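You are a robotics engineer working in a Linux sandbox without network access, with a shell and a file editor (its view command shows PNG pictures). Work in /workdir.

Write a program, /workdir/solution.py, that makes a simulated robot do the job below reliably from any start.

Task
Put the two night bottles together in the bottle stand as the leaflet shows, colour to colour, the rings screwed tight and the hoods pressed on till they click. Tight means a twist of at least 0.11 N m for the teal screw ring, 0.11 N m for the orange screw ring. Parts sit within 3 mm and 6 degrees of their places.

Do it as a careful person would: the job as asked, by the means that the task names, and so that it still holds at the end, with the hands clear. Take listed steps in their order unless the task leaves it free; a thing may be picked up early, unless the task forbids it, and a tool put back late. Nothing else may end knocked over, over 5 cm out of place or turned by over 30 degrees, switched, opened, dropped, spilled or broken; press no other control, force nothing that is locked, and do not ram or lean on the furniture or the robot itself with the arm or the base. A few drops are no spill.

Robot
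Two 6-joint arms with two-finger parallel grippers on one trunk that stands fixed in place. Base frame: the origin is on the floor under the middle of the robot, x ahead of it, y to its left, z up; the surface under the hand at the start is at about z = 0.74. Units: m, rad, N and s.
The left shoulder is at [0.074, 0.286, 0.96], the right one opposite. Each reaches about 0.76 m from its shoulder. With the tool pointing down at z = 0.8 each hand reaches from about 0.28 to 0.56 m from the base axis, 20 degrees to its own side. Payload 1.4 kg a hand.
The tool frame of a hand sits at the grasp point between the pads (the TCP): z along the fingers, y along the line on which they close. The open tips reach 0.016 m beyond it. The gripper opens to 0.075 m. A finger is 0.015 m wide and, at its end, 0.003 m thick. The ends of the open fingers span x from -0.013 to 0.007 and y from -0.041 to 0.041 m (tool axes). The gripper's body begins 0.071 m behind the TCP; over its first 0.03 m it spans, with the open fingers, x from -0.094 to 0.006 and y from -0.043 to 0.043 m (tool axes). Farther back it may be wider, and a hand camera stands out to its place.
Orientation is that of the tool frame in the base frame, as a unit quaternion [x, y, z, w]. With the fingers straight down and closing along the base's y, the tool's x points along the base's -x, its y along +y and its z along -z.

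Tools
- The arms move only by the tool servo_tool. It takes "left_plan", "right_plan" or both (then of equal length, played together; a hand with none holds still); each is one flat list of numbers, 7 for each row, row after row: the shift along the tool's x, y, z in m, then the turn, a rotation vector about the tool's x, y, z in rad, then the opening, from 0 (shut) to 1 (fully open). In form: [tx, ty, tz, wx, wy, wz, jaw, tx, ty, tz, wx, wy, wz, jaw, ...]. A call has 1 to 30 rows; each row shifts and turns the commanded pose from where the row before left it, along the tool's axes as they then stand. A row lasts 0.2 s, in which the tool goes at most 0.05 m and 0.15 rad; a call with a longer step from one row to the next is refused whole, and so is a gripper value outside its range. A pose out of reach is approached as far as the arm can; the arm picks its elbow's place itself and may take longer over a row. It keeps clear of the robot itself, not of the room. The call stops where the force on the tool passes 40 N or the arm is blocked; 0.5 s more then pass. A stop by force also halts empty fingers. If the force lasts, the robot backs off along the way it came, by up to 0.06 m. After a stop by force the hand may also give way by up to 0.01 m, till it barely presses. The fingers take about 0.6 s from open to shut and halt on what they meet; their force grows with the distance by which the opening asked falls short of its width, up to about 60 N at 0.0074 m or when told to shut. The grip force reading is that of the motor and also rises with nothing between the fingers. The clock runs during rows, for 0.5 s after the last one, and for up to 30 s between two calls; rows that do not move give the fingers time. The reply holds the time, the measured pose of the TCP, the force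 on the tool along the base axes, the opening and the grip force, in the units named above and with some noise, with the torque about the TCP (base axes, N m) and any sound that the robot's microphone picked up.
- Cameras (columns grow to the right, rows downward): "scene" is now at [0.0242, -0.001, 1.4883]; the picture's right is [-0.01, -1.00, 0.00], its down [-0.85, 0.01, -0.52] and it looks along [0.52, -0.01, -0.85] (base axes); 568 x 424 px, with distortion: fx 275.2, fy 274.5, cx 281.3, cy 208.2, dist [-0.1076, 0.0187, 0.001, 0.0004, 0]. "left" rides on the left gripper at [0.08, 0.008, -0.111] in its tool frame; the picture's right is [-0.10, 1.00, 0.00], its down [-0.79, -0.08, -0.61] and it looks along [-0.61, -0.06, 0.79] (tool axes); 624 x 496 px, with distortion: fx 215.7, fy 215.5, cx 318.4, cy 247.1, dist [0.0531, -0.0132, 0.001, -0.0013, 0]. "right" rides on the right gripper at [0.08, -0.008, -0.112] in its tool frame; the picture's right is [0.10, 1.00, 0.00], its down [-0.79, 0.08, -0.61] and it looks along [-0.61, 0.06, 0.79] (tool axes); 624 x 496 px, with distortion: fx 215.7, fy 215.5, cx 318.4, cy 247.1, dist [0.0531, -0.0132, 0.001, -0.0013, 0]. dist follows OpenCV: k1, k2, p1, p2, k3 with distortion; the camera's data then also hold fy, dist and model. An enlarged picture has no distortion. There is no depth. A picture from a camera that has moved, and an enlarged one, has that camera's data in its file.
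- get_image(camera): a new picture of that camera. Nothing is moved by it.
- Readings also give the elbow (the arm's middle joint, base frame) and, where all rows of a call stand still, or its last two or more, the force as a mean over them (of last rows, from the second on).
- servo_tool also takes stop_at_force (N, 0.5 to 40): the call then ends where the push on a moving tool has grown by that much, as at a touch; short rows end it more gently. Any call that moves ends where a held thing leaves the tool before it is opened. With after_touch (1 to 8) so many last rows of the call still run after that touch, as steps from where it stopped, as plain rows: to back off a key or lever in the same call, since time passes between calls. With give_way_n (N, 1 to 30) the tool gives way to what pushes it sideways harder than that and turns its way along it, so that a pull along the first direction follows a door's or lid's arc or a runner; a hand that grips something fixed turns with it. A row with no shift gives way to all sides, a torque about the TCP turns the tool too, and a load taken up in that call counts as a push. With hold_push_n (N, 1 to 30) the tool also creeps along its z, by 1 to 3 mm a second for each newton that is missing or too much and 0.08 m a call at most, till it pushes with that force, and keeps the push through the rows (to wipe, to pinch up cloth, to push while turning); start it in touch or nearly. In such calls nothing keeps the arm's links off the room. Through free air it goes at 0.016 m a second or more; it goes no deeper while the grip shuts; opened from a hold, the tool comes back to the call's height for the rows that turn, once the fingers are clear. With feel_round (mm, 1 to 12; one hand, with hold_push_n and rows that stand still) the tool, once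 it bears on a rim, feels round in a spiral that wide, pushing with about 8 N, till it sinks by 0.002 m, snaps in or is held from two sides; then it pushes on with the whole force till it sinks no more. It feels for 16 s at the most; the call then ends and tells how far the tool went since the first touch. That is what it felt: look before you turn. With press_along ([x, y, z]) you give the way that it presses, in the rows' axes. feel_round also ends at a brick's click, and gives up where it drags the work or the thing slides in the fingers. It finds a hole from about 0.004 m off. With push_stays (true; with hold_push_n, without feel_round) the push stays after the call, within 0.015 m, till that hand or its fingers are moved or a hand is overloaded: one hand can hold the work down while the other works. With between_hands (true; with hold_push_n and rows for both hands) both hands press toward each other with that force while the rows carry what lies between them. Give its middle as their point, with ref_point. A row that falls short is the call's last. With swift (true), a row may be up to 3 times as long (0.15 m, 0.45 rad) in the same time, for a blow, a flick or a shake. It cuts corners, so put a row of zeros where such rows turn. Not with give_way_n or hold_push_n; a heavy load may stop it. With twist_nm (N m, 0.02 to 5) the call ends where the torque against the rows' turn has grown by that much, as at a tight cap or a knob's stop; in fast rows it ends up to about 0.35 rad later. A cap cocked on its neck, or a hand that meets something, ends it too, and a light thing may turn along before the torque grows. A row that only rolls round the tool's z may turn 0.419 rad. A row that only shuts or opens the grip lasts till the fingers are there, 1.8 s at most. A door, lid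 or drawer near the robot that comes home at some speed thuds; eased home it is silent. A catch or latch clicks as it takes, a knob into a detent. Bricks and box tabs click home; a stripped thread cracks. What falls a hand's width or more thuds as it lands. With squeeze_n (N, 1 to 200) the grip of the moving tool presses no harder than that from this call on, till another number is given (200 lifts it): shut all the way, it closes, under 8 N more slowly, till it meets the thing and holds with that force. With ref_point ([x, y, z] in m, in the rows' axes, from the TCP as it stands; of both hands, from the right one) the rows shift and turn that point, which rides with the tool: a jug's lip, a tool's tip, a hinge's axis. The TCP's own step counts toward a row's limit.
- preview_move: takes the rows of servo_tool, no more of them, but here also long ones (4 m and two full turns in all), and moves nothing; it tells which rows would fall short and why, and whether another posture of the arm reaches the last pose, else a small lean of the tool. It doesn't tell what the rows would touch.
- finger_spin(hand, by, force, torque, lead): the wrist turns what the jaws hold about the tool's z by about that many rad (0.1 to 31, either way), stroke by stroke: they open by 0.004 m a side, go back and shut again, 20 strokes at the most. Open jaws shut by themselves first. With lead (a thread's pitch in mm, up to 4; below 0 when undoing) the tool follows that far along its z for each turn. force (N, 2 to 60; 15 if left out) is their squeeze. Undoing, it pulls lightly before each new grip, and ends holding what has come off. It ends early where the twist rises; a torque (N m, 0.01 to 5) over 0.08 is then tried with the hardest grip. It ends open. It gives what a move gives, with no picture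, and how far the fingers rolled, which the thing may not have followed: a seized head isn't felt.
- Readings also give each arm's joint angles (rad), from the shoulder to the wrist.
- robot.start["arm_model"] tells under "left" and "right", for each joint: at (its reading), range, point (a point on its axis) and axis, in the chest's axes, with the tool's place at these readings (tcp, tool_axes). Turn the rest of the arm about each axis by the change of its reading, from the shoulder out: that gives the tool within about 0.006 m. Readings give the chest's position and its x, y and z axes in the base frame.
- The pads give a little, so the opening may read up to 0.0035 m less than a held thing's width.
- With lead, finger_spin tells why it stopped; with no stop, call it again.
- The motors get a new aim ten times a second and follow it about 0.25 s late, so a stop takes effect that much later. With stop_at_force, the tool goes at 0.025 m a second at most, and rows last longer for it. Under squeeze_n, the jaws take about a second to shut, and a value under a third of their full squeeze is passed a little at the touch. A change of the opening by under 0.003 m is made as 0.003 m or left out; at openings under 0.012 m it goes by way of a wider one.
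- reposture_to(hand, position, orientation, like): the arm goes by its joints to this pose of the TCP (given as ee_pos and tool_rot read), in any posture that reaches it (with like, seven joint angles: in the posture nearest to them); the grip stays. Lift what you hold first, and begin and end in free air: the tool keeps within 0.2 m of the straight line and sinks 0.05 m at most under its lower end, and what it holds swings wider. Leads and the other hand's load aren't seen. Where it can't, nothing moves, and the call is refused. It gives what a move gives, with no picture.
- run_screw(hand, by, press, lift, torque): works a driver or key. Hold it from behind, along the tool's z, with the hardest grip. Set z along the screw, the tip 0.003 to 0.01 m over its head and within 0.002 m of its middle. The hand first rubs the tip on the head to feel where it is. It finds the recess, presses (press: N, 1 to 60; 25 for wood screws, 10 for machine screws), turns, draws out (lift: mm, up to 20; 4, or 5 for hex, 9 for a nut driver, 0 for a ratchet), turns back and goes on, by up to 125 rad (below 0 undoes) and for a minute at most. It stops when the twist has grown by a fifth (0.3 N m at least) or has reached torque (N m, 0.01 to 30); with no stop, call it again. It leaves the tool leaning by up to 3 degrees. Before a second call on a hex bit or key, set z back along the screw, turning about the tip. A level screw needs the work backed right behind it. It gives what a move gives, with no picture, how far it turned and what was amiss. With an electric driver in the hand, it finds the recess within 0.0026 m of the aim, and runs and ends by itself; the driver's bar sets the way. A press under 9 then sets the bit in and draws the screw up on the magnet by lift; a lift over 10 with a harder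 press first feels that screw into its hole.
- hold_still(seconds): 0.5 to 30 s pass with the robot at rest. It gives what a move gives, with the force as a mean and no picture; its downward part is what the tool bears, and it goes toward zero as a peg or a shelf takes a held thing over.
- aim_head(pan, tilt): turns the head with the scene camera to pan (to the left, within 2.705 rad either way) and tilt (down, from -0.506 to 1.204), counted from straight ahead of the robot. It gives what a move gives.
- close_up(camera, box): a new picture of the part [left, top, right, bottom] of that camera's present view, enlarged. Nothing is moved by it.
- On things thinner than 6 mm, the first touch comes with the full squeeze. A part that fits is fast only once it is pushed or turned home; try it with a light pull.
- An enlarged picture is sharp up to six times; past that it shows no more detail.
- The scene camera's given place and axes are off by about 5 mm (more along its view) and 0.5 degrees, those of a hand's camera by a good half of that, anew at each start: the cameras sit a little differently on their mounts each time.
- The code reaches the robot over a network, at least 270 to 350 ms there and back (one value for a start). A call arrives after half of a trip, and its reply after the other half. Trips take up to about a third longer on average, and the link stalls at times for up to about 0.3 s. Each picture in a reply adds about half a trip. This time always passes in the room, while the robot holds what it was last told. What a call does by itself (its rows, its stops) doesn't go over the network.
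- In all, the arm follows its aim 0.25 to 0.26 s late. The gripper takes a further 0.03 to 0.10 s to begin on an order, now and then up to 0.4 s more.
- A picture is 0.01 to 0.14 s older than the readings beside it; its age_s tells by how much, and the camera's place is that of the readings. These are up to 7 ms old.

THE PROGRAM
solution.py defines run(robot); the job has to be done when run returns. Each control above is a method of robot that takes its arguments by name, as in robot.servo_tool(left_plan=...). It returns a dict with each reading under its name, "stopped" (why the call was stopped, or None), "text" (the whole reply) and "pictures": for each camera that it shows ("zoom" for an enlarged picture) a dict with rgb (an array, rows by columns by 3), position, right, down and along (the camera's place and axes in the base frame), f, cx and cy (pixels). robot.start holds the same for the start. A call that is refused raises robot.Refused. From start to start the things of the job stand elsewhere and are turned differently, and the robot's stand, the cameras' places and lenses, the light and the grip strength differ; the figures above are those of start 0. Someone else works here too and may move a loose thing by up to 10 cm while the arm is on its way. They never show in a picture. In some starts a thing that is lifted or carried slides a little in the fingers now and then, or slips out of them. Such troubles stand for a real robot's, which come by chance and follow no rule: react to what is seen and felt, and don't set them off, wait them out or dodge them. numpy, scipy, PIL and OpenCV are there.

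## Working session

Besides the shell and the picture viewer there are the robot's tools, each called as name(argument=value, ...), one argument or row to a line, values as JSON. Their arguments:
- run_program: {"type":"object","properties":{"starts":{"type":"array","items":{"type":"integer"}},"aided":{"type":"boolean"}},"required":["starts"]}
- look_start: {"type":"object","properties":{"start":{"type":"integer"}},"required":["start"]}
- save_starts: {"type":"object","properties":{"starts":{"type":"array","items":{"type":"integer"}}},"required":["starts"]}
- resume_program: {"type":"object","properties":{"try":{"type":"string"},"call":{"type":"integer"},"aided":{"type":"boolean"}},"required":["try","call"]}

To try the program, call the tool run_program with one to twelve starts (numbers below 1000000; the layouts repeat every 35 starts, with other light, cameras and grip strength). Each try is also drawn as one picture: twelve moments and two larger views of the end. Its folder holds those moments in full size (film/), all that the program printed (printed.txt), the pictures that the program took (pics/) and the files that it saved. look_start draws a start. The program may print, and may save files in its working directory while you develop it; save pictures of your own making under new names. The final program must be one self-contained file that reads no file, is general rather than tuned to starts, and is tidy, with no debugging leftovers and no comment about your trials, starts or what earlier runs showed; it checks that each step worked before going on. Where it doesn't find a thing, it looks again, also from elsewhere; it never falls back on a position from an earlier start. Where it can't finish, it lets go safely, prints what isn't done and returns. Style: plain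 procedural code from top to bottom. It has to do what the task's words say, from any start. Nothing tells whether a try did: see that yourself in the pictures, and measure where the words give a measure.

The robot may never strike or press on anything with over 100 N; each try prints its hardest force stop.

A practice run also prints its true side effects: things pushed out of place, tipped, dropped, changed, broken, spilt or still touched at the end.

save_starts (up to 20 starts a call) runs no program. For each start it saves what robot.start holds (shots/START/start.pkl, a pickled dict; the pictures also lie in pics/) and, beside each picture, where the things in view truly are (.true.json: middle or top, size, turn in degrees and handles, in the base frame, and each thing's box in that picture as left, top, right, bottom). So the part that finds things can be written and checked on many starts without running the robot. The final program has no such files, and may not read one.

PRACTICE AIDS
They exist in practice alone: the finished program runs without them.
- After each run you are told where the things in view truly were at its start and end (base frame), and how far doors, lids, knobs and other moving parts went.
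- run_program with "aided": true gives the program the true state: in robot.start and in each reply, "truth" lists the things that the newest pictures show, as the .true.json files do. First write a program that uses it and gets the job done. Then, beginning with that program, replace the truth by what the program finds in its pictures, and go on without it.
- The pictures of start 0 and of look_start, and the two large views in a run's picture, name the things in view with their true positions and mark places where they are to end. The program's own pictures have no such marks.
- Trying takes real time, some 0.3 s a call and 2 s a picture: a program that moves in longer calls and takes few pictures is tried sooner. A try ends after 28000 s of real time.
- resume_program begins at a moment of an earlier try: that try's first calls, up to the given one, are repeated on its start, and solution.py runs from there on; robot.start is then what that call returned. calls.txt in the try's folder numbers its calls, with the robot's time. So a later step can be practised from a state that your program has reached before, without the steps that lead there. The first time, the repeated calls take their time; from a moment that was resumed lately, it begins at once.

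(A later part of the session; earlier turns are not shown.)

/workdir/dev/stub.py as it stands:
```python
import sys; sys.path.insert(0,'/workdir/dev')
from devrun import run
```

View /workdir/runs/033_start112/film.png

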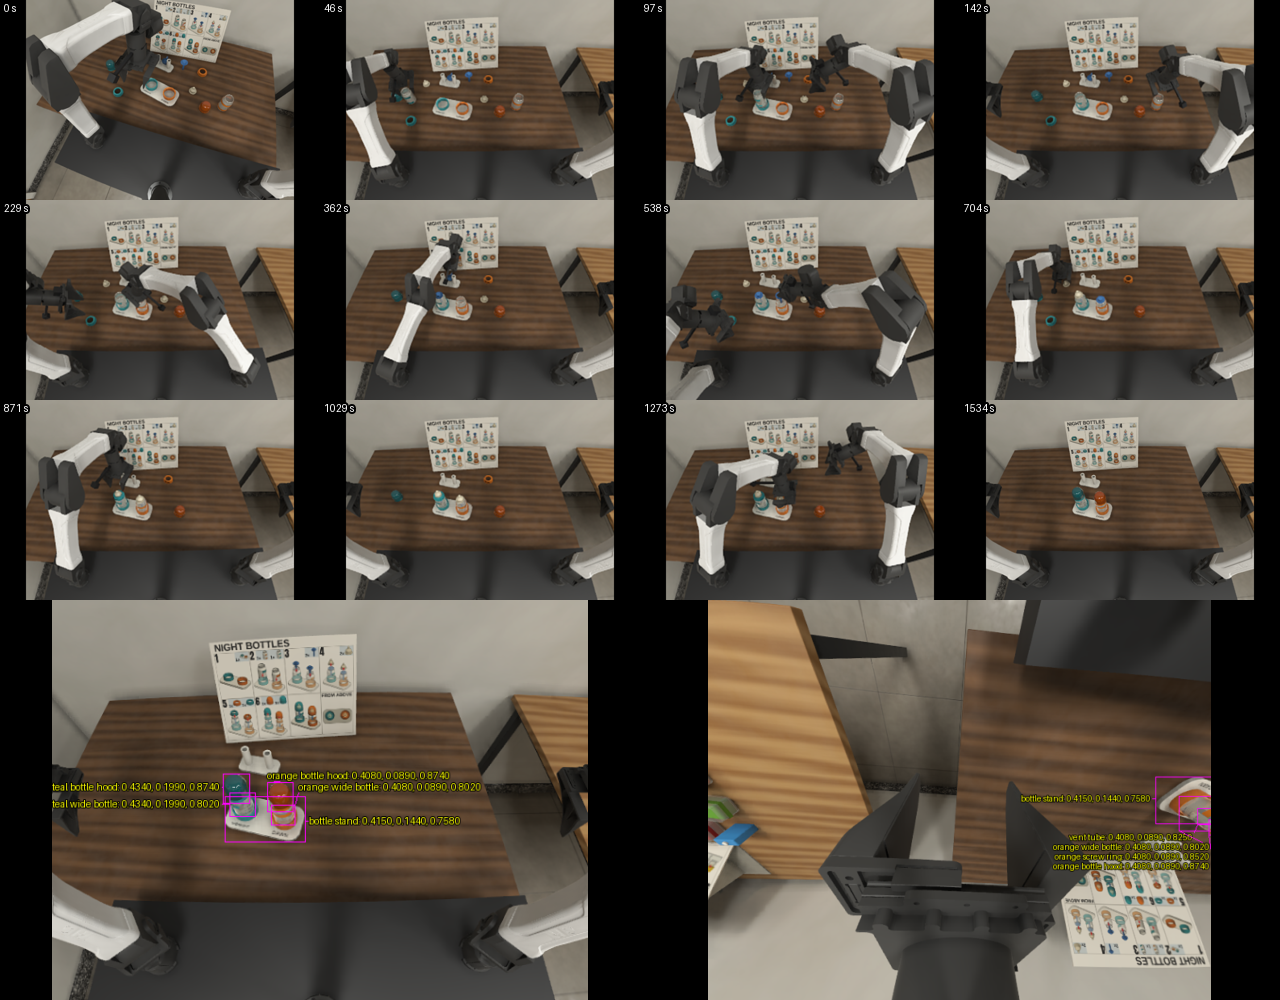

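```bash
cd /workdir; cat dev/mont.py; for s in 116 109; do echo == $s; awk '{printf "%s:%s:%s ", $1,$2,$4; if (NR%8==0) print ""}' runs/033_start$s/calls.txt | sed -n 10,40p; ls runs/033_start$s/pics | head -8; done
```

```text
import sys,cv2,numpy as np
def mont(files,out,cols=2,scale=1.0,label=True):
    ims=[cv2.imread(f) if isinstance(f,str) else f for f in files]
    ims=[cv2.resize(i,None,fx=scale,fy=scale,interpolation=cv2.INTER_CUBIC if scale>1 else cv2.INTER_AREA) for i in ims]
    h=max(i.shape[0] for i in ims); w=max(i.shape[1] for i in ims)
    rows=(len(ims)+cols-1)//cols
    M=np.zeros((rows*h,cols*w,3),np.uint8)
    for k,i in enumerate(ims):
        r,c=divmod(k,cols); M[r*h:r*h+i.shape[0],c*w:c*w+i.shape[1]]=i
        if label and isinstance(files[k],str): cv2.putText(M,files[k].split('/')[-1][:-4],(c*w+3,r*h+12),0,0.4,(0,255,255),1)
    cv2.imwrite(out,M)
if __name__=='__main__':
    mont(sys.argv[4:],sys.argv[1],int(sys.argv[2]),float(sys.argv[3]))
== 116
73:143.4:servo_tool 74:145.3:servo_tool 75:145.7:close_up 76:148.3:servo_tool 77:150.2:servo_tool 78:152.1:servo_tool 79:155.1:servo_tool 80:158.0:servo_tool 
81:161.7:servo_tool 82:162.0:get_image 83:167.2:servo_tool 84:167.6:get_image 85:168.3:close_up 86:168.9:close_up 87:172.1:servo_tool 88:174.4:servo_tool 
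89:176.7:servo_tool 90:178.9:servo_tool 91:181.2:servo_tool 92:183.5:servo_tool 93:183.8:close_up 94:184.4:close_up 95:187.5:servo_tool 96:189.6:servo_tool 
97:191.4:servo_tool 98:193.5:servo_tool 99:195.4:servo_tool 100:197.3:servo_tool 101:199.2:servo_tool 102:201.1:servo_tool 103:202.9:servo_tool 104:205.0:servo_tool 
105:207.1:servo_tool 106:209.2:servo_tool 107:211.2:servo_tool 108:213.3:servo_tool 109:215.2:servo_tool 110:217.2:servo_tool 111:217.6:close_up 112:218.2:close_up 
113:220.8:servo_tool 114:222.7:servo_tool 115:225.2:servo_tool 116:225.5:close_up 117:226.1:close_up 118:232.7:servo_tool 119:238.2:servo_tool 120:238.5:get_image 
121:241.1:servo_tool 122:243.4:servo_tool 123:245.6:servo_tool 124:247.9:servo_tool 125:250.2:servo_tool 126:252.4:servo_tool 127:254.7:servo_tool 128:255.2:close_up 
129:257.8:servo_tool 130:260.1:servo_tool 131:260.4:close_up 132:263.0:servo_tool 133:264.8:servo_tool 134:266.7:servo_tool 135:267.1:close_up 136:269.2:servo_tool 
137:271.1:servo_tool 138:272.9:servo_tool 139:274.8:servo_tool 140:277.1:servo_tool 141:279.0:servo_tool 142:281.1:servo_tool 143:282.9:servo_tool 144:284.8:servo_tool 
145:288.7:servo_tool 146:290.2:servo_tool 147:292.2:servo_tool 148:294.1:servo_tool 149:297.1:servo_tool 150:304.1:servo_tool 151:305.6:servo_tool 152:305.9:get_image 
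153:306.6:close_up 154:307.1:close_up 155:307.6:close_up 156:308.9:close_up 157:311.9:servo_tool 158:312.2:get_image 159:316.0:servo_tool 160:316.4:get_image 
161:321.5:servo_tool 162:327.7:servo_tool 163:328.1:get_image 164:330.6:servo_tool 165:332.5:servo_tool 166:334.2:servo_tool 167:334.6:close_up 168:337.1:servo_tool 
169:339.4:servo_tool 170:339.7:close_up 171:342.1:servo_tool 172:344.2:servo_tool 173:346.2:servo_tool 174:346.6:close_up 175:348.8:servo_tool 176:350.6:servo_tool 
177:354.9:servo_tool 178:357.7:servo_tool 179:361.4:servo_tool 180:361.8:get_image 181:367.7:servo_tool 182:368.0:get_image 183:368.8:close_up 184:369.3:close_up 
185:372.1:servo_tool 186:374.0:servo_tool 187:376.2:servo_tool 188:378.5:servo_tool 189:380.8:servo_tool 190:383.0:servo_tool 191:385.3:servo_tool 192:385.7:close_up 
193:386.2:close_up 194:388.6:servo_tool 195:390.5:servo_tool 196:392.4:servo_tool 197:394.3:servo_tool 198:396.4:servo_tool 199:398.4:servo_tool 200:398.8:close_up 
201:399.3:close_up 202:401.7:servo_tool 203:404.1:servo_tool 204:404.5:close_up 205:405.0:close_up 206:422.3:servo_tool 207:427.6:servo_tool 208:434.2:servo_tool 
209:434.6:get_image 210:437.2:servo_tool 211:439.5:servo_tool 212:441.8:servo_tool 213:443.7:servo_tool 214:445.5:servo_tool 215:445.9:close_up 216:448.9:servo_tool 
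217:450.7:servo_tool 218:457.4:servo_tool 219:457.8:get_image 220:458.4:close_up 221:458.9:close_up 222:459.5:close_up 223:462.7:close_up 224:475.2:servo_tool 
225:475.5:get_image 226:478.1:servo_tool 227:480.3:servo_tool 228:482.6:servo_tool 229:484.9:servo_tool 230:487.2:servo_tool 231:489.4:servo_tool 232:491.7:servo_tool 
233:493.4:servo_tool 234:493.7:close_up 235:497.1:servo_tool 236:499.3:servo_tool 237:499.7:close_up 238:502.8:servo_tool 239:504.9:servo_tool 240:506.9:servo_tool 
241:507.3:close_up 242:509.7:servo_tool 243:511.6:servo_tool 244:514.2:servo_tool 245:516.9:servo_tool 246:523.9:servo_tool 247:524.2:get_image 248:524.8:close_up 
249:527.7:servo_tool 250:530.0:servo_tool 251:532.3:servo_tool 252:534.6:servo_tool 253:536.8:servo_tool 254:539.1:servo_tool 255:541.4:servo_tool 256:543.6:servo_tool 
257:545.9:servo_tool 258:547.8:servo_tool 259:549.6:servo_tool 260:551.5:servo_tool 261:553.4:servo_tool 262:555.8:servo_tool 263:561.3:servo_tool 264:561.7:get_image 
265:562.3:close_up 266:562.9:close_up 267:563.4:close_up 268:565.4:close_up 269:571.4:servo_tool 270:571.8:get_image 271:574.4:servo_tool 272:576.6:servo_tool 
273:578.9:servo_tool 274:581.2:servo_tool 275:583.4:servo_tool 276:583.8:close_up 277:586.4:servo_tool 278:588.6:servo_tool 279:589.0:close_up 280:591.6:servo_tool 
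281:593.9:servo_tool 282:594.2:close_up 283:596.4:servo_tool 284:598.3:servo_tool 285:600.1:servo_tool 286:601.8:servo_tool 287:606.3:servo_tool 288:609.1:servo_tool 
289:615.7:servo_tool 290:616.0:get_image 291:621.4:servo_tool 292:621.8:get_image 293:622.5:close_up 294:623.1:close_up 295:625.6:servo_tool 296:627.5:servo_tool 
297:629.3:servo_tool 298:631.6:servo_tool 299:633.9:servo_tool 300:636.1:servo_tool 301:638.4:servo_tool 302:640.6:servo_tool 303:641.0:close_up 304:641.6:close_up 
305:644.0:servo_tool 306:645.8:servo_tool 307:647.7:servo_tool 308:649.5:servo_tool 309:651.6:servo_tool 310:653.7:servo_tool 311:654.1:close_up 312:654.6:close_up 
313:657.5:servo_tool 314:660.0:servo_tool 315:660.4:close_up 316:660.9:close_up 317:666.8:servo_tool 318:671.7:servo_tool 319:676.6:servo_tool 320:677.0:get_image 
000_left.json
000_left.png
000_right.json
000_right.png
000_scene.json
000_scene.png
003_zoom.json
003_zoom.png
== 109
73:142.2:servo_tool 74:144.0:servo_tool 75:145.7:servo_tool 76:148.9:servo_tool 77:151.8:servo_tool 78:155.3:servo_tool 79:155.6:get_image 80:161.7:servo_tool 
81:162.1:get_image 82:162.8:close_up 83:163.4:close_up 84:166.7:servo_tool 85:168.9:servo_tool 86:171.2:servo_tool 87:173.4:servo_tool 88:175.7:servo_tool 
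89:177.9:servo_tool 90:180.2:servo_tool 91:180.6:close_up 92:181.1:close_up 93:184.2:servo_tool 94:186.1:servo_tool 95:187.9:servo_tool 96:189.8:servo_tool 
97:191.8:servo_tool 98:193.9:servo_tool 99:196.0:servo_tool 100:198.0:servo_tool 101:200.1:servo_tool 102:201.9:servo_tool 103:202.3:close_up 104:202.8:close_up 
105:206.0:servo_tool 106:208.4:servo_tool 107:208.8:close_up 108:209.3:close_up 109:216.4:servo_tool 110:219.8:servo_tool 111:220.2:get_image 112:222.8:servo_tool 
113:223.1:close_up 114:226.3:servo_tool 115:228.5:servo_tool 116:228.9:close_up 117:231.8:servo_tool 118:233.9:servo_tool 119:235.9:servo_tool 120:236.3:close_up 
121:238.4:servo_tool 122:240.3:servo_tool 123:242.1:servo_tool 124:246.4:servo_tool 125:249.2:servo_tool 126:253.3:servo_tool 127:253.7:get_image 128:259.7:servo_tool 
129:260.0:get_image 130:260.8:close_up 131:261.3:close_up 132:263.8:servo_tool 133:265.7:servo_tool 134:267.5:servo_tool 135:269.8:servo_tool 136:272.0:servo_tool 
137:274.3:servo_tool 138:276.5:servo_tool 139:278.8:servo_tool 140:281.1:servo_tool 141:281.4:close_up 142:281.9:close_up 143:284.3:servo_tool 144:286.3:servo_tool 
145:288.2:servo_tool 146:290.1:servo_tool 147:292.1:servo_tool 148:294.0:servo_tool 149:295.6:servo_tool 150:296.0:close_up 151:296.5:close_up 152:299.5:servo_tool 
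153:301.9:servo_tool 154:302.3:close_up 155:302.8:close_up 156:308.6:servo_tool 157:311.9:servo_tool 158:312.2:get_image 159:314.8:servo_tool 160:315.1:close_up 
161:317.6:servo_tool 162:319.9:servo_tool 163:320.2:close_up 164:322.8:servo_tool 165:324.9:servo_tool 166:326.9:servo_tool 167:327.2:close_up 168:330.2:servo_tool 
169:331.6:servo_tool 170:338.5:servo_tool 171:338.9:get_image 172:339.5:close_up 173:340.0:close_up 174:340.6:close_up 175:343.1:close_up 176:348.7:servo_tool 
177:349.0:get_image 178:351.6:servo_tool 179:353.9:servo_tool 180:356.1:servo_tool 181:358.5:servo_tool 182:360.7:servo_tool 183:361.1:close_up 184:363.7:servo_tool 
185:365.9:servo_tool 186:366.3:close_up 187:368.7:servo_tool 188:370.7:servo_tool 189:372.8:servo_tool 190:373.1:close_up 191:375.3:servo_tool 192:377.1:servo_tool 
193:379.0:servo_tool 194:380.8:servo_tool 195:382.7:servo_tool 196:384.6:servo_tool 197:386.4:servo_tool 198:388.2:servo_tool 199:390.3:servo_tool 200:392.2:servo_tool 
201:394.0:servo_tool 202:395.9:servo_tool 203:400.5:servo_tool 204:403.4:servo_tool 205:409.1:servo_tool 206:409.5:get_image 207:415.1:servo_tool 208:415.5:get_image 
209:416.3:close_up 210:416.8:close_up 211:419.6:servo_tool 212:421.4:servo_tool 213:423.1:servo_tool 214:425.3:servo_tool 215:427.6:servo_tool 216:429.8:servo_tool 
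217:432.1:servo_tool 218:434.4:servo_tool 219:434.7:close_up 220:435.2:close_up 221:437.6:servo_tool 222:439.4:servo_tool 223:441.3:servo_tool 224:443.3:servo_tool 
225:445.2:servo_tool 226:447.0:servo_tool 227:447.4:close_up 228:447.9:close_up 229:450.3:servo_tool 230:452.8:servo_tool 231:453.1:close_up 232:453.6:close_up 
233:459.4:servo_tool 234:462.7:servo_tool 235:463.1:get_image 236:465.6:servo_tool 237:467.9:servo_tool 238:470.1:servo_tool 239:472.4:servo_tool 240:474.6:servo_tool 
241:475.0:close_up 242:478.1:servo_tool 243:480.5:servo_tool 244:482.2:servo_tool 245:483.8:servo_tool 246:484.2:close_up 247:486.5:servo_tool 248:488.6:servo_tool 
249:490.9:servo_tool 250:491.2:close_up 251:493.4:servo_tool 252:495.2:servo_tool 253:496.9:servo_tool 254:498.7:servo_tool 255:500.6:servo_tool 256:502.4:servo_tool 
257:504.3:servo_tool 258:506.1:servo_tool 259:508.0:servo_tool 260:509.9:servo_tool 261:511.7:servo_tool 262:513.8:servo_tool 263:515.6:servo_tool 264:517.5:servo_tool 
265:521.8:servo_tool 266:524.7:servo_tool 267:528.8:servo_tool 268:529.1:get_image 269:534.8:servo_tool 270:535.1:get_image 271:535.9:close_up 272:536.5:close_up 
273:539.0:servo_tool 274:539.4:close_up 275:539.9:close_up 276:542.4:servo_tool 277:544.3:servo_tool 278:546.1:servo_tool 279:547.8:servo_tool 280:549.8:servo_tool 
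281:552.4:servo_tool 282:554.4:servo_tool 283:554.8:close_up 284:555.3:close_up 285:558.8:servo_tool 286:559.1:close_up 287:559.6:close_up 288:562.7:servo_tool 
289:564.6:servo_tool 290:566.4:servo_tool 291:568.1:servo_tool 292:570.1:servo_tool 293:572.0:servo_tool 294:573.9:servo_tool 295:575.7:servo_tool 296:576.1:close_up 
297:576.6:close_up 298:579.0:servo_tool 299:581.4:servo_tool 300:581.8:close_up 301:582.3:close_up 302:588.9:servo_tool 303:595.7:servo_tool 304:597.0:servo_tool 
305:602.1:servo_tool 306:602.4:get_image 307:604.9:servo_tool 308:607.1:servo_tool 309:609.4:servo_tool 310:611.6:servo_tool 311:613.7:servo_tool 312:614.0:close_up 
313:617.2:servo_tool 314:619.5:servo_tool 315:619.8:close_up 316:622.7:servo_tool 317:625.0:servo_tool 318:626.6:servo_tool 319:627.0:close_up 320:629.7:servo_tool 
000_left.json
000_left.png
000_right.json
000_right.png
000_scene.json
000_scene.png
003_zoom.json
003_zoom.png
```

View /workdir/runs/033_start116/film.png

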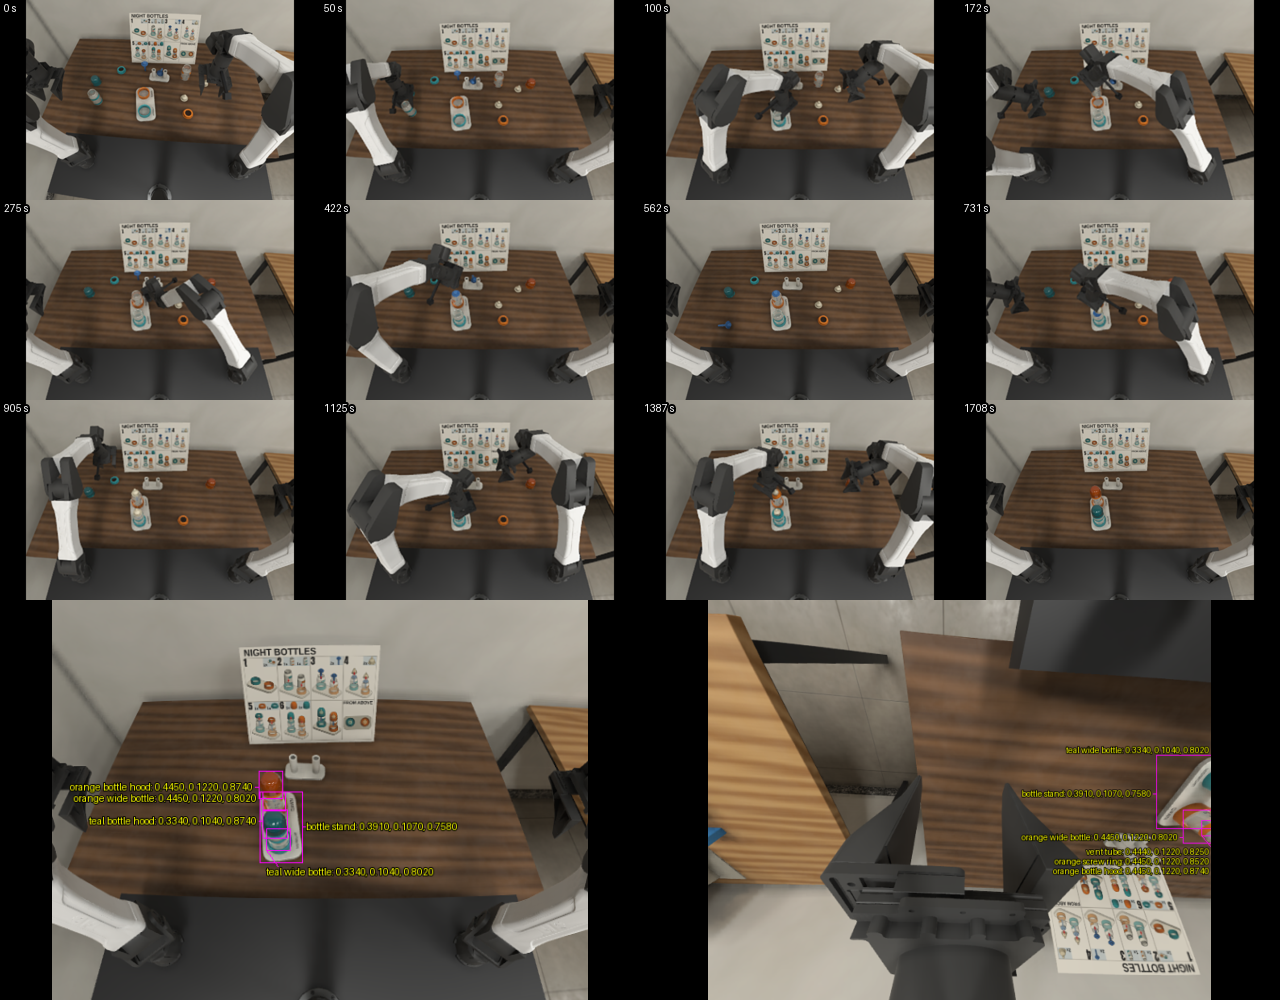

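View /workdir/runs/033_start109/film.png

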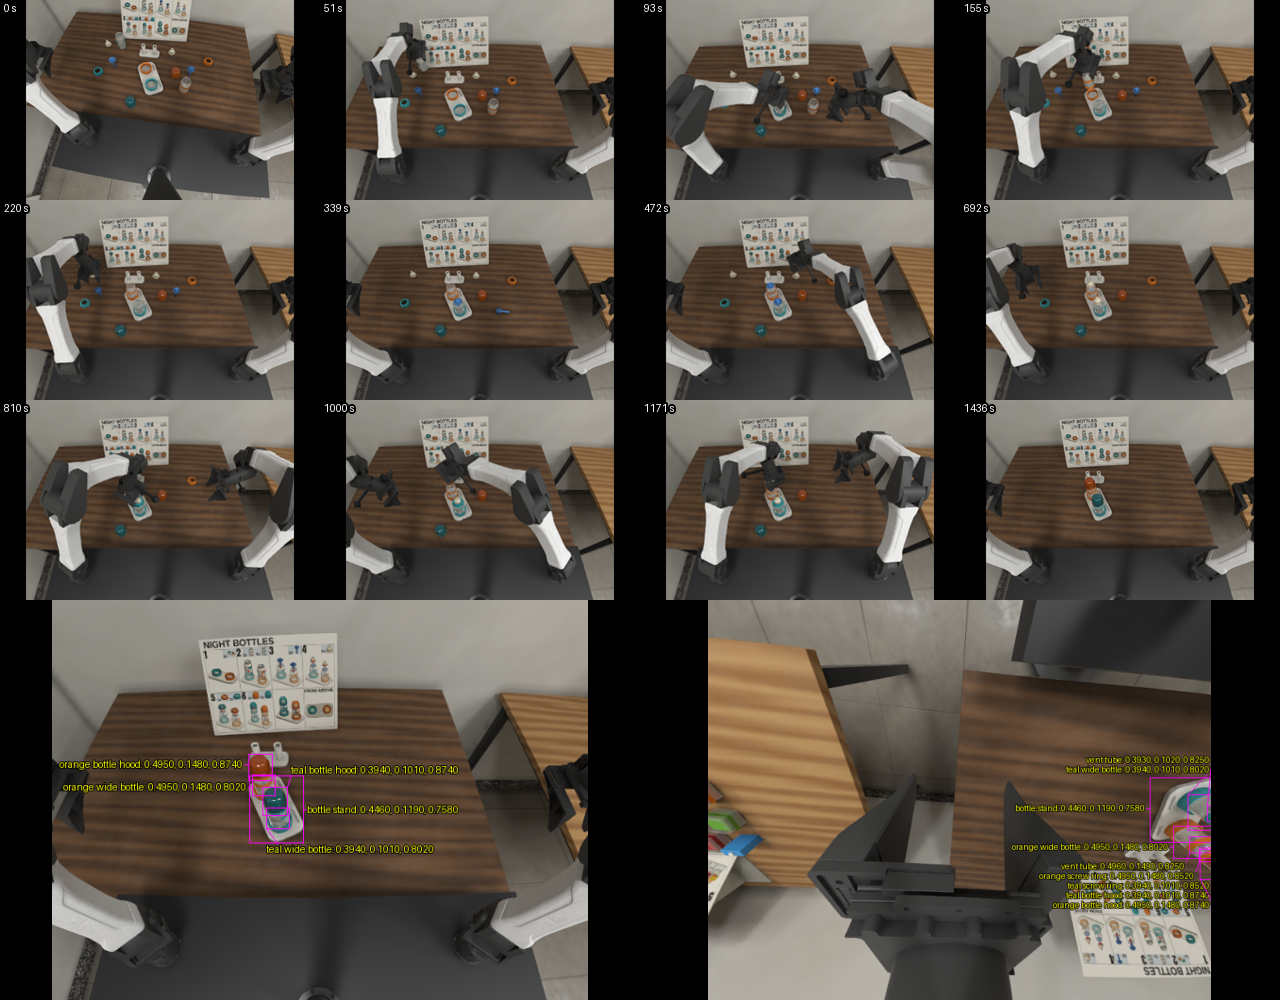

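```bash
cd /workdir; p=runs/033_start109/pics; python dev/mont.py v/m109.png 3 0.65 $p/158_*.png $p/160_*.png $p/163_*.png $p/167_*.png $p/175_*.png $p/177_*.png; p=runs/033_start116/pics; python dev/mont.py v/m116.png 4 0.5 $p/120_*.png $p/128_*.png $p/131_*.png $p/135_*.png $p/156_*.png $p/209_*.png $p/215_*.png $p/223_*.png $p/234_*.png $p/237_*.png $p/241_*.png $p/248_*.png
```

```text
[ WARN:0@0.007] global loadsave.cpp:275 findDecoder imread_('runs/033_start109/pics/158_*.png'): can't open/read file: check file path/integrity
[ WARN:0@0.017] global loadsave.cpp:275 findDecoder imread_('runs/033_start109/pics/163_*.png'): can't open/read file: check file path/integrity
[ WARN:0@0.017] global loadsave.cpp:275 findDecoder imread_('runs/033_start109/pics/167_*.png'): can't open/read file: check file path/integrity
[ WARN:0@0.017] global loadsave.cpp:275 findDecoder imread_('runs/033_start109/pics/175_*.png'): can't open/read file: check file path/integrity
[ WARN:0@0.017] global loadsave.cpp:275 findDecoder imread_('runs/033_start109/pics/177_*.png'): can't open/read file: check file path/integrity
Traceback (most recent call last):
  File "/workdir/dev/mont.py", line 13, in <module>
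    mont(sys.argv[4:],sys.argv[1],int(sys.argv[2]),float(sys.argv[3]))
    ~~~~^^^^^^^^^^^^^^^^^^^^^^^^^^^^^^^^^^^^^^^^^^^^^^^^^^^^^^^^^^^^^^
  File "/workdir/dev/mont.py", line 4, in mont
    ims=[cv2.resize(i,None,fx=scale,fy=scale,interpolation=cv2.INTER_CUBIC if scale>1 else cv2.INTER_AREA) for i in ims]
         ~~~~~~~~~~^^^^^^^^^^^^^^^^^^^^^^^^^^^^^^^^^^^^^^^^^^^^^^^^^^^^^^^^^^^^^^^^^^^^^^^^^^^^^^^^^^^^^^^
cv2.error: OpenCV(4.12.0) /io/opencv/modules/imgproc/src/resize.cpp:4208: error: (-215:Assertion failed) !ssize.empty() in function 'resize'

[ WARN:0@0.006] global loadsave.cpp:275 findDecoder imread_('runs/033_start116/pics/120_*.png'): can't open/read file: check file path/integrity
[ WARN:0@0.006] global loadsave.cpp:275 findDecoder imread_('runs/033_start116/pics/128_*.png'): can't open/read file: check file path/integrity
[ WARN:0@0.006] global loadsave.cpp:275 findDecoder imread_('runs/033_start116/pics/131_*.png'): can't open/read file: check file path/integrity
[ WARN:0@0.006] global loadsave.cpp:275 findDecoder imread_('runs/033_start116/pics/135_*.png'): can't open/read file: check file path/integrity
[ WARN:0@0.006] global loadsave.cpp:275 findDecoder imread_('runs/033_start116/pics/156_*.png'): can't open/read file: check file path/integrity
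[ WARN:0@0.026] global loadsave.cpp:275 findDecoder imread_('runs/033_start116/pics/223_*.png'): can't open/read file: check file path/integrity
[ WARN:0@0.026] global loadsave.cpp:275 findDecoder imread_('runs/033_start116/pics/234_*.png'): can't open/read file: check file path/integrity
[ WARN:0@0.043] global loadsave.cpp:275 findDecoder imread_('runs/033_start116/pics/248_*.png'): can't open/read file: check file path/integrity
Traceback (most recent call last):
  File "/workdir/dev/mont.py", line 13, in <module>
    mont(sys.argv[4:],sys.argv[1],int(sys.argv[2]),float(sys.argv[3]))
    ~~~~^^^^^^^^^^^^^^^^^^^^^^^^^^^^^^^^^^^^^^^^^^^^^^^^^^^^^^^^^^^^^^
  File "/workdir/dev/mont.py", line 4, in mont
    ims=[cv2.resize(i,None,fx=scale,fy=scale,interpolation=cv2.INTER_CUBIC if scale>1 else cv2.INTER_AREA) for i in ims]
         ~~~~~~~~~~^^^^^^^^^^^^^^^^^^^^^^^^^^^^^^^^^^^^^^^^^^^^^^^^^^^^^^^^^^^^^^^^^^^^^^^^^^^^^^^^^^^^^^^
cv2.error: OpenCV(4.12.0) /io/opencv/modules/imgproc/src/resize.cpp:4208: error: (-215:Assertion failed) !ssize.empty() in function 'resize'
```

View /workdir/v/m109.png

```text
The path /workdir/v/m109.png does not exist. Please provide a valid path.
```

View /workdir/v/m116.png

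```text
The path /workdir/v/m116.png does not exist. Please provide a valid path.
```

```bash
cd /workdir; ls runs/033_start109/pics/*.png | xargs -n1 basename | tr '\n' ' ' | cut -c1-1500; echo; ls runs/033_start116/pics/*.png | xargs -n1 basename | tr '\n' ' ' | cut -c1-1800; echo; cat dev/devrun.py; cat dev/tube1.py
```

```text
000_left.png 000_right.png 000_scene.png 003_zoom.png 006_zoom.png 009_scene.png 010_zoom.png 011_zoom.png 012_zoom.png 015_left.png 019_zoom.png 023_zoom.png 028_zoom.png 036_left.png 039_right.png 040_zoom.png 041_zoom.png 053_zoom.png 054_zoom.png 067_zoom.png 068_zoom.png 072_zoom.png 073_zoom.png 077_left.png 081_zoom.png 085_zoom.png 089_zoom.png 100_left.png 102_right.png 103_zoom.png 104_zoom.png 114_zoom.png 115_zoom.png 128_zoom.png 129_zoom.png 133_zoom.png 134_zoom.png 138_left.png 140_zoom.png 143_zoom.png 148_zoom.png 156_left.png 159_right.png 160_zoom.png 161_zoom.png 172_zoom.png 173_zoom.png 182_zoom.png 183_zoom.png 186_zoom.png 187_zoom.png 191_left.png 193_zoom.png 196_zoom.png 201_zoom.png 205_scene.png 206_zoom.png 207_zoom.png 208_zoom.png 209_zoom.png 211_right.png 218_zoom.png 221_zoom.png 225_zoom.png 243_right.png 245_left.png 246_zoom.png 247_zoom.png 257_zoom.png 258_zoom.png 266_zoom.png 267_zoom.png 270_zoom.png 271_zoom.png 274_right.png 281_zoom.png 286_zoom.png 290_zoom.png 310_right.png 312_left.png 313_zoom.png 314_zoom.png 316_zoom.png 317_zoom.png 325_zoom.png 326_zoom.png 329_zoom.png 330_zoom.png 339_zoom.png 340_zoom.png 343_zoom.png 344_zoom.png 350_left.png 356_zoom.png 359_zoom.png 364_zoom.png 372_left.png 374_right.png 375_zoom.png 376_zoom.png 380_zoom.png 381_zoom.png 389_zoom.png 390_zoom.png 393_zoom.png 394_zoom.png 398_left.png 404_zoom.png 407_zoom.png 411_zoom.png 419_left.png 421_right.png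 422_zoom.png 423_zoom.png 432_z

000_left.png 000_right.png 000_scene.png 003_zoom.png 006_zoom.png 009_scene.png 010_zoom.png 011_zoom.png 012_zoom.png 013_zoom.png 016_left.png 020_zoom.png 024_zoom.png 029_zoom.png 039_left.png 042_right.png 043_zoom.png 044_zoom.png 053_zoom.png 054_zoom.png 069_zoom.png 070_zoom.png 075_zoom.png 076_zoom.png 082_right.png 085_zoom.png 090_zoom.png 095_zoom.png 104_right.png 106_left.png 107_zoom.png 108_zoom.png 117_zoom.png 118_zoom.png 138_zoom.png 139_zoom.png 143_zoom.png 144_zoom.png 148_right.png 157_zoom.png 161_zoom.png 165_zoom.png 185_scene.png 186_zoom.png 187_zoom.png 188_zoom.png 189_zoom.png 191_left.png 193_left.png 197_left.png 201_zoom.png 204_zoom.png 209_zoom.png 215_left.png 218_right.png 219_zoom.png 220_zoom.png 228_zoom.png 229_zoom.png 237_zoom.png 238_zoom.png 241_zoom.png 242_zoom.png 247_right.png 254_zoom.png 258_scene.png 259_zoom.png 260_zoom.png 261_zoom.png 262_zoom.png 264_left.png 274_zoom.png 277_zoom.png 281_zoom.png 288_left.png 289_zoom.png 306_scene.png 307_zoom.png 308_zoom.png 309_zoom.png 310_zoom.png 312_left.png 318_zoom.png 321_zoom.png 325_zoom.png 333_left.png 335_right.png 336_zoom.png 337_zoom.png 347_zoom.png 348_zoom.png 355_zoom.png 356_zoom.png 360_zoom.png 361_zoom.png 365_right.png 372_zoom.png 376_zoom.png 380_zoom.png 387_right.png 389_left.png 390_zoom.png 391_zoom.png 392_zoom.png 393_zoom.png 402_zoom.png 403_zoom.png 406_zoom.png 407_zoom.png 414_left.png 422_zoom.png 426_zoom.png 431_zoom.png 444_left.png 446_right.png 447_zoom.png 448_zoom.png 450_zoom.png 451_zoom.png 476_zoom.png 477_zoom.png 480_zoom.png 481_zoom.png 485_left.png 491_zoom.png 494_zoom.png 498_zoom.png 505_left.png 508_right.png 509_zoom.png 510_zoom.png 517_zoom.png 518_zoom.png 526_zoom.png 527_zoom.png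 530_zoom.png 531_zoom.png 53

"""development wrapper: the real program plus logging, overlays and checkpoints"""
import sys,traceback,builtins;sys.path.insert(0,'/workdir/dev')
import load
from load import *
G=load.__dict__
LOG=None
def log(*a):
    LOG.write(f'#{S.robot.n} '+' '.join(str(x) for x in a)+'\n');LOG.flush()
class Log:
    def __init__(s,robot,n=0): s.r=robot;s.start=robot.start;s.Refused=robot.Refused;s.n=n;s.truth=robot.start.get('truth');s.f=open('texts.txt','w')
    def __getattr__(s,name):
        def f(**k):
            s.n+=1
            r=getattr(s.r,name)(**k)
            if r.get('truth'): s.truth=r['truth']
            s.f.write(f"#{s.n} {name} { {a:(b if not a.endswith('_plan') else (len(b)//7,np.round(np.reshape(b,(-1,7))[:,:6].sum(0),4).tolist(),b[-1])) for a,b in k.items()} }\n{r['text']}\n\n");s.f.flush()
            extra=[l for l in r['text'].split('\n') if l and not l.startswith(('left_','right_','time_s','chest','head','left joints','right joints'))]
            if extra and name not in('get_image','close_up'): log('  TEXT',' '.join(extra)[:260])
            return r
        return f
mm=lambda v:np.round(np.asarray(v)*1000,1).tolist()
def checkpoint(tag=''):
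    d={k:v for k,v in S.__dict__.items() if k not in('robot','whole')}
    d['reply']={k:v for k,v in d['reply'].items() if k!='pictures'}
    d['whole']={c:SimpleNamespace(**{k:x for k,x in v.__dict__.items() if k not in('rgb','gx','gy','maps','free','off_plates')}) for c,v in S.whole.items()}
    pickle.dump(d,open(f'state_{S.robot.n}.pkl','wb'));log('CHECKPOINT',tag,'t',S.reply['time_s'],'cpu %.0f'%time.process_time())
def terr(n):
    if not S.robot.truth or not located(n): return ''
    c=middle_of(n);T=[t for t in S.robot.truth if t['name'].split()[-1]==S.parts[n].kind]
    if not T: return ''
    t=min(T,key=lambda t:np.linalg.norm(c-t['centre']));return 'true %s t%d est-true %s'%(np.round(np.array(t['centre'])*1000).astype(int).tolist(),t['tilt'],mm(c-t['centre']))
def wrap(name,before=None,after=None):
    f=G[name]
    def g(*a,**k):
        if before: before(*a,**k)
        r=f(*a,**k)
        if after: after(r,*a,**k)
        return r
    G[name]=g
def st(h):
    r=S.reply;return 'F %s T %s o %s/%s'%(np.round(r.get(h+'_mean force',r[h+'_ft_force']),1).tolist(),r[h+'_ft_torque'],r[h+'_opening'],r[h+'_gripper_force'])
last={}
def obs_after(f,view,names):
    last['f']=f
    if not hasattr(view,'tag'): view.tag=S.robot.n if not any(v is view for v in last.get('views',[])) else S.robot.n-len(last['views'])+1+[v is view for v in last['views']].index(True);view.fits={}
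    view.fits.update(f)
    if not last.get('quiet'): cv2.imwrite(f'o{view.tag:03d}.jpg',draw(view,view.fits))
def fs(views=None):
    F=[getattr(v,'fits',{}) for v in last['views']] if views is None else [last['f']]
    return ' | '.join(' '.join('%s:%.2f/%d%s'%(n[0]+n.split()[1][:3],f.quality,f.surprise,'' if f.good else '!') for n,f in fits.items()) for fits in F)
def state():
    d={k:v for k,v in S.__dict__.items() if k not in('robot','whole')}
    d['reply']={k:v for k,v in d['reply'].items() if k!='pictures'}
    return d
def cal(n):
    if os.path.exists('/workdir/dev/CAL'):
        V=[{k:(x.astype(np.float16) if k=='rgb' else x) for k,x in v.__dict__.items() if k not in('gx','gy','fits')} for v in last['views']]
        pickle.dump((n,state(),V,S.robot.truth),open(f'cal_{S.robot.n:03d}.pkl','wb'))
def inst():
    wrap('observe',after=obs_after)
    wrap('close_views',after=lambda r,h,n:last.update(views=r,fits=[]))
    def looked(r,h,n,*a):
        for v in last['views']:
            f=fit_part(v,n)
            if f and hasattr(v,'fits'): v.fits[n]=f
            if hasattr(v,'fits'): cv2.imwrite(f'o{v.tag:03d}.jpg',draw(v,v.fits))
        log(' look',r,n,fs(),'x',mm(S.x[S.block[n]][:3]) if S.parts[n].parent else '',np.round(np.degrees(S.x[S.block[n]][3:]),1).tolist(),terr(n));cal(n)
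    wrap('look_closely',after=looked)
    wrap('refit',before=lambda *a:last.update(quiet=1),after=lambda *a:last.update(quiet=0))
    wrap('watch',after=lambda r,h,n:log(' watch',S.arms[OTHER[h]].watching))
    wrap('press_home',after=lambda r,h:log('  pressed',mm(frame(h)[0]),st(h),S.clicks))
    wrap('observe_all',after=lambda f,v,n:last.update(f=f))
    wrap('check_table',after=lambda r,v:log(' check',v.camera,fs(1),'missing',missing() if len(missing())<12 else 'all'))
    wrap('search',after=lambda r,v:log(' search',v[0].camera,'missing',missing()))
    wrap('accept',after=lambda r,n,*a:log('  found',n,mm(middle_of(n)),'tilt %d'%np.degrees(np.arccos(frame(n)[1][2,2])),terr(n)))
    wrap('observe_fingers',after=lambda f,v:log(' fingers',v.camera,f,mm(S.x[S.block[v.camera+' camera']])))
    wrap('next_step',before=lambda:checkpoint('next '+still_to_do()[0]))
    wrap('seat',before=lambda n,c:log('seat',n,'cost %.1f'%c.cost))
    wrap('inspect',before=lambda n:log('inspect',n),after=lambda r,n:log('inspected',n,fs(1),terr(n)))
    wrap('put_down',before=lambda n,*a:log('put_down',n))
    wrap('pick',before=lambda n,p:log('pick',n,p.hand,p.grip,'lean',round(np.degrees(GRIPS[p.grip][3][p.index[0]])),'az',p.index[1]*10,'cost %.1f'%p.cost,'open',mm(p.opening)))
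    wrap('plan_strokes',after=lambda r,n:log('strokes',n,r.hand,np.round(np.degrees([GRIPS['ring'][3][r.lean],r.start,r.sweep]))))
    wrap('travel',after=lambda r,h,p,R:log(' travel',h,mm(p),'miss',mm(p-frame(h)[0]),st(h)))
    wrap('approach',after=lambda r,h,goal,way,end,stride,**k:log('  appr',mm(end),r,'miss',mm(goal()[0]+way*end-frame(h)[0]),'rot %.1f'%np.degrees(np.linalg.norm(rotvec(goal()[1]@frame(h)[1].T))),st(h)))
    wrap('set_jaws',after=lambda r,h,w,**k:log('  jaws',mm(w),st(h)))
    wrap('press',after=lambda r,h,f:log('  press',mm(frame(h)[0]),st(h)))
    wrap('unload',before=lambda h:log('  unload from',mm(frame(h)[0]),st(h)),after=lambda r,h:log('  unloaded',mm(frame(h)[0]),st(h)))
    wrap('bear_down',after=lambda r,h,f:log('  bear %.0f'%f,mm(frame(h)[0]),st(h)))
    wrap('rise',after=lambda r,h,*a:log('  rise',st(h)))
    def pr(*a): log('PRINT',*a);builtins.print(f'#{S.robot.n}',*a)
    G['print']=pr
def run(robot):
    global LOG
    LOG=open('log.txt','w');inst()
    s=os.getcwd().split('_start')[-1];cfg=json.load(open('/workdir/dev/resume.json')) if os.path.exists('/workdir/dev/resume.json') else {}
    try:
        if robot.start['time_s']>0.5:
            r,n=cfg[s];S.__dict__.update(pickle.load(open(f'/workdir/runs/{r}/state_{n}.pkl','rb')));S.robot=Log(robot,n)
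            sv=S.surveyed;G['start_filter']=lambda r:None;G['get_ready']=lambda:setattr(S,'surveyed',sv);G['run'](S.robot)
        else:
            S.robot=Log(robot);G['run'](S.robot)
    except Exception:
        log(traceback.format_exc());builtins.print(traceback.format_exc()[-600:])
    log('END t',S.reply['time_s'],'cpu %.0f'%time.process_time())
import glob,re,sys
for f in sorted(glob.glob(f'/workdir/runs/{sys.argv[1]}*/log.txt')):
    L=open(f).read().split('\n')
    for i,l in enumerate(L):
        m=re.match(r'#(\d+) pick (\w+ %s) (\w+) (.*) lean (-?\d+) az (\d+) cost ([\d.]+)'%(sys.argv[2] if len(sys.argv)>2 else 'tube'),l)
        if not m: continue
        miss=tr=o=x='';
        for k in L[i+1:i+60]:
            if ' pick ' in k or 'CHECKP' in k: break
            if not o and ' look ' in k: tr=k[k.find('true ['):]
            if not o and 'appr 0 ' in k: miss=re.search(r'miss (\[.*?\])',k)[1]
            if not o and ' jaws 0 ' in k: o=k.split(' o ')[1];n=k.split()[0]
            if o and ' look ' in k and not x: x=re.search(r' x (.*) true',k);x=x and x[1]
        print(f.split('/')[-2][4:],m[1],m[3],m[4],'lean',m[5],'az',m[6],tr[5:],'miss',miss,'o',o,'x',x)
```

```bash
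cd /workdir; p=runs/033_start109/pics; python dev/mont.py v/m109.png 3 0.65 $p/191_*.png $p/193_*.png $p/196_*.png $p/201_*.png $p/209_*.png $p/211_*.png; p=runs/033_start116/pics; python dev/mont.py v/m116.png 4 0.5 $p/148_*.png $p/157_*.png $p/161_*.png $p/165_*.png $p/189_*.png $p/247_*.png $p/254_*.png $p/262_*.png $p/274_*.png $p/277_*.png $p/281_*.png $p/289_*.png
```

```text
(no output)
```

View /workdir/v/m109.png

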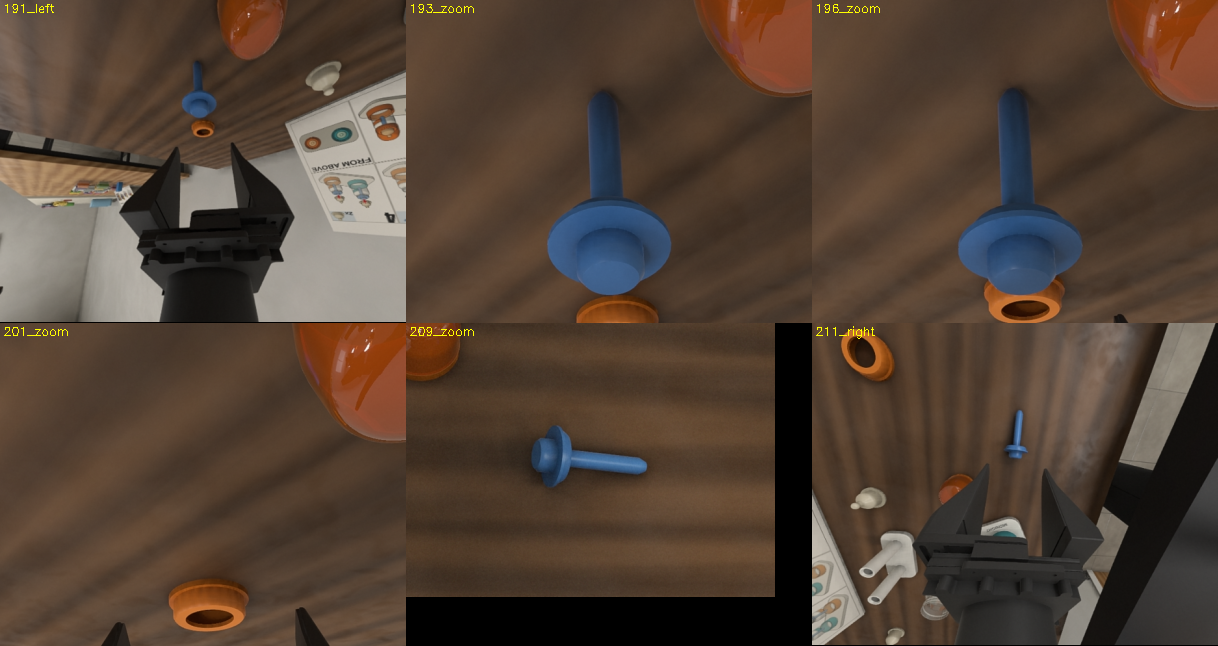

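View /workdir/v/m116.png

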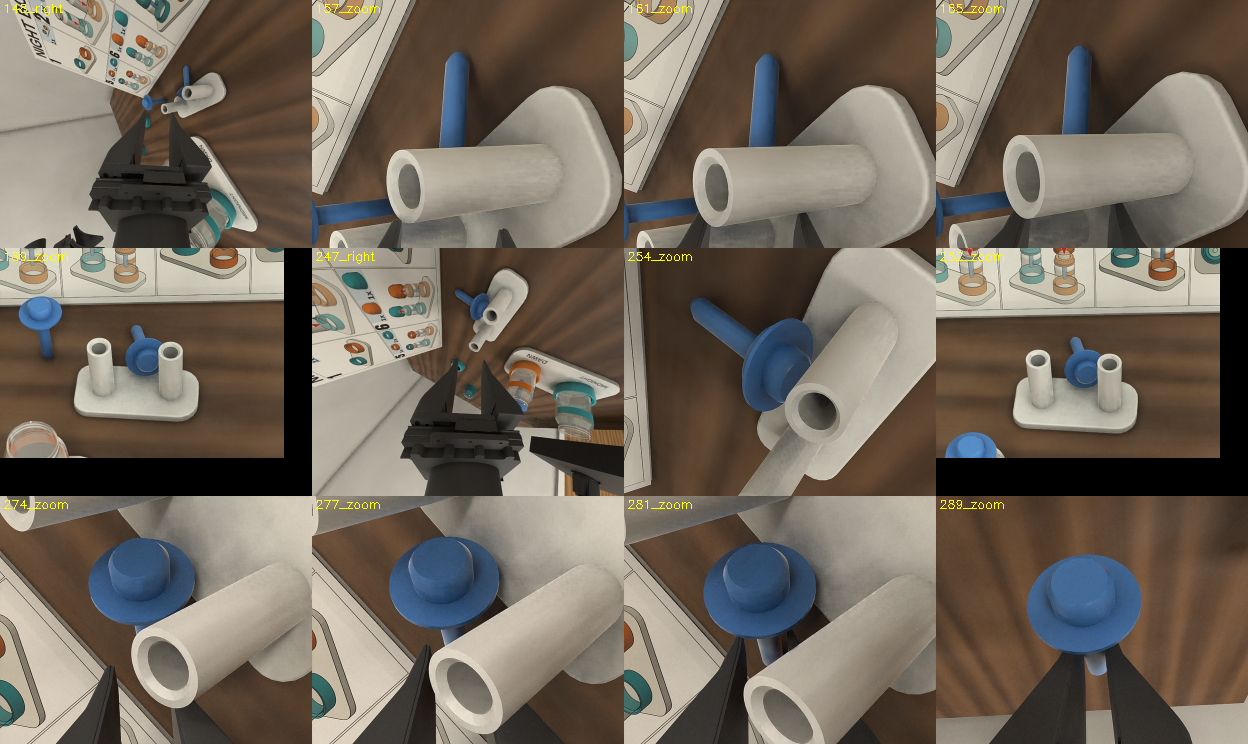

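```bash
cd /workdir; cp dev/stub.py solution.py; ls dev/CAL 2>/dev/null; df -h /workdir | tail -1
```

```text
/dev/vda        252G  7.5G   74G  10% /
```

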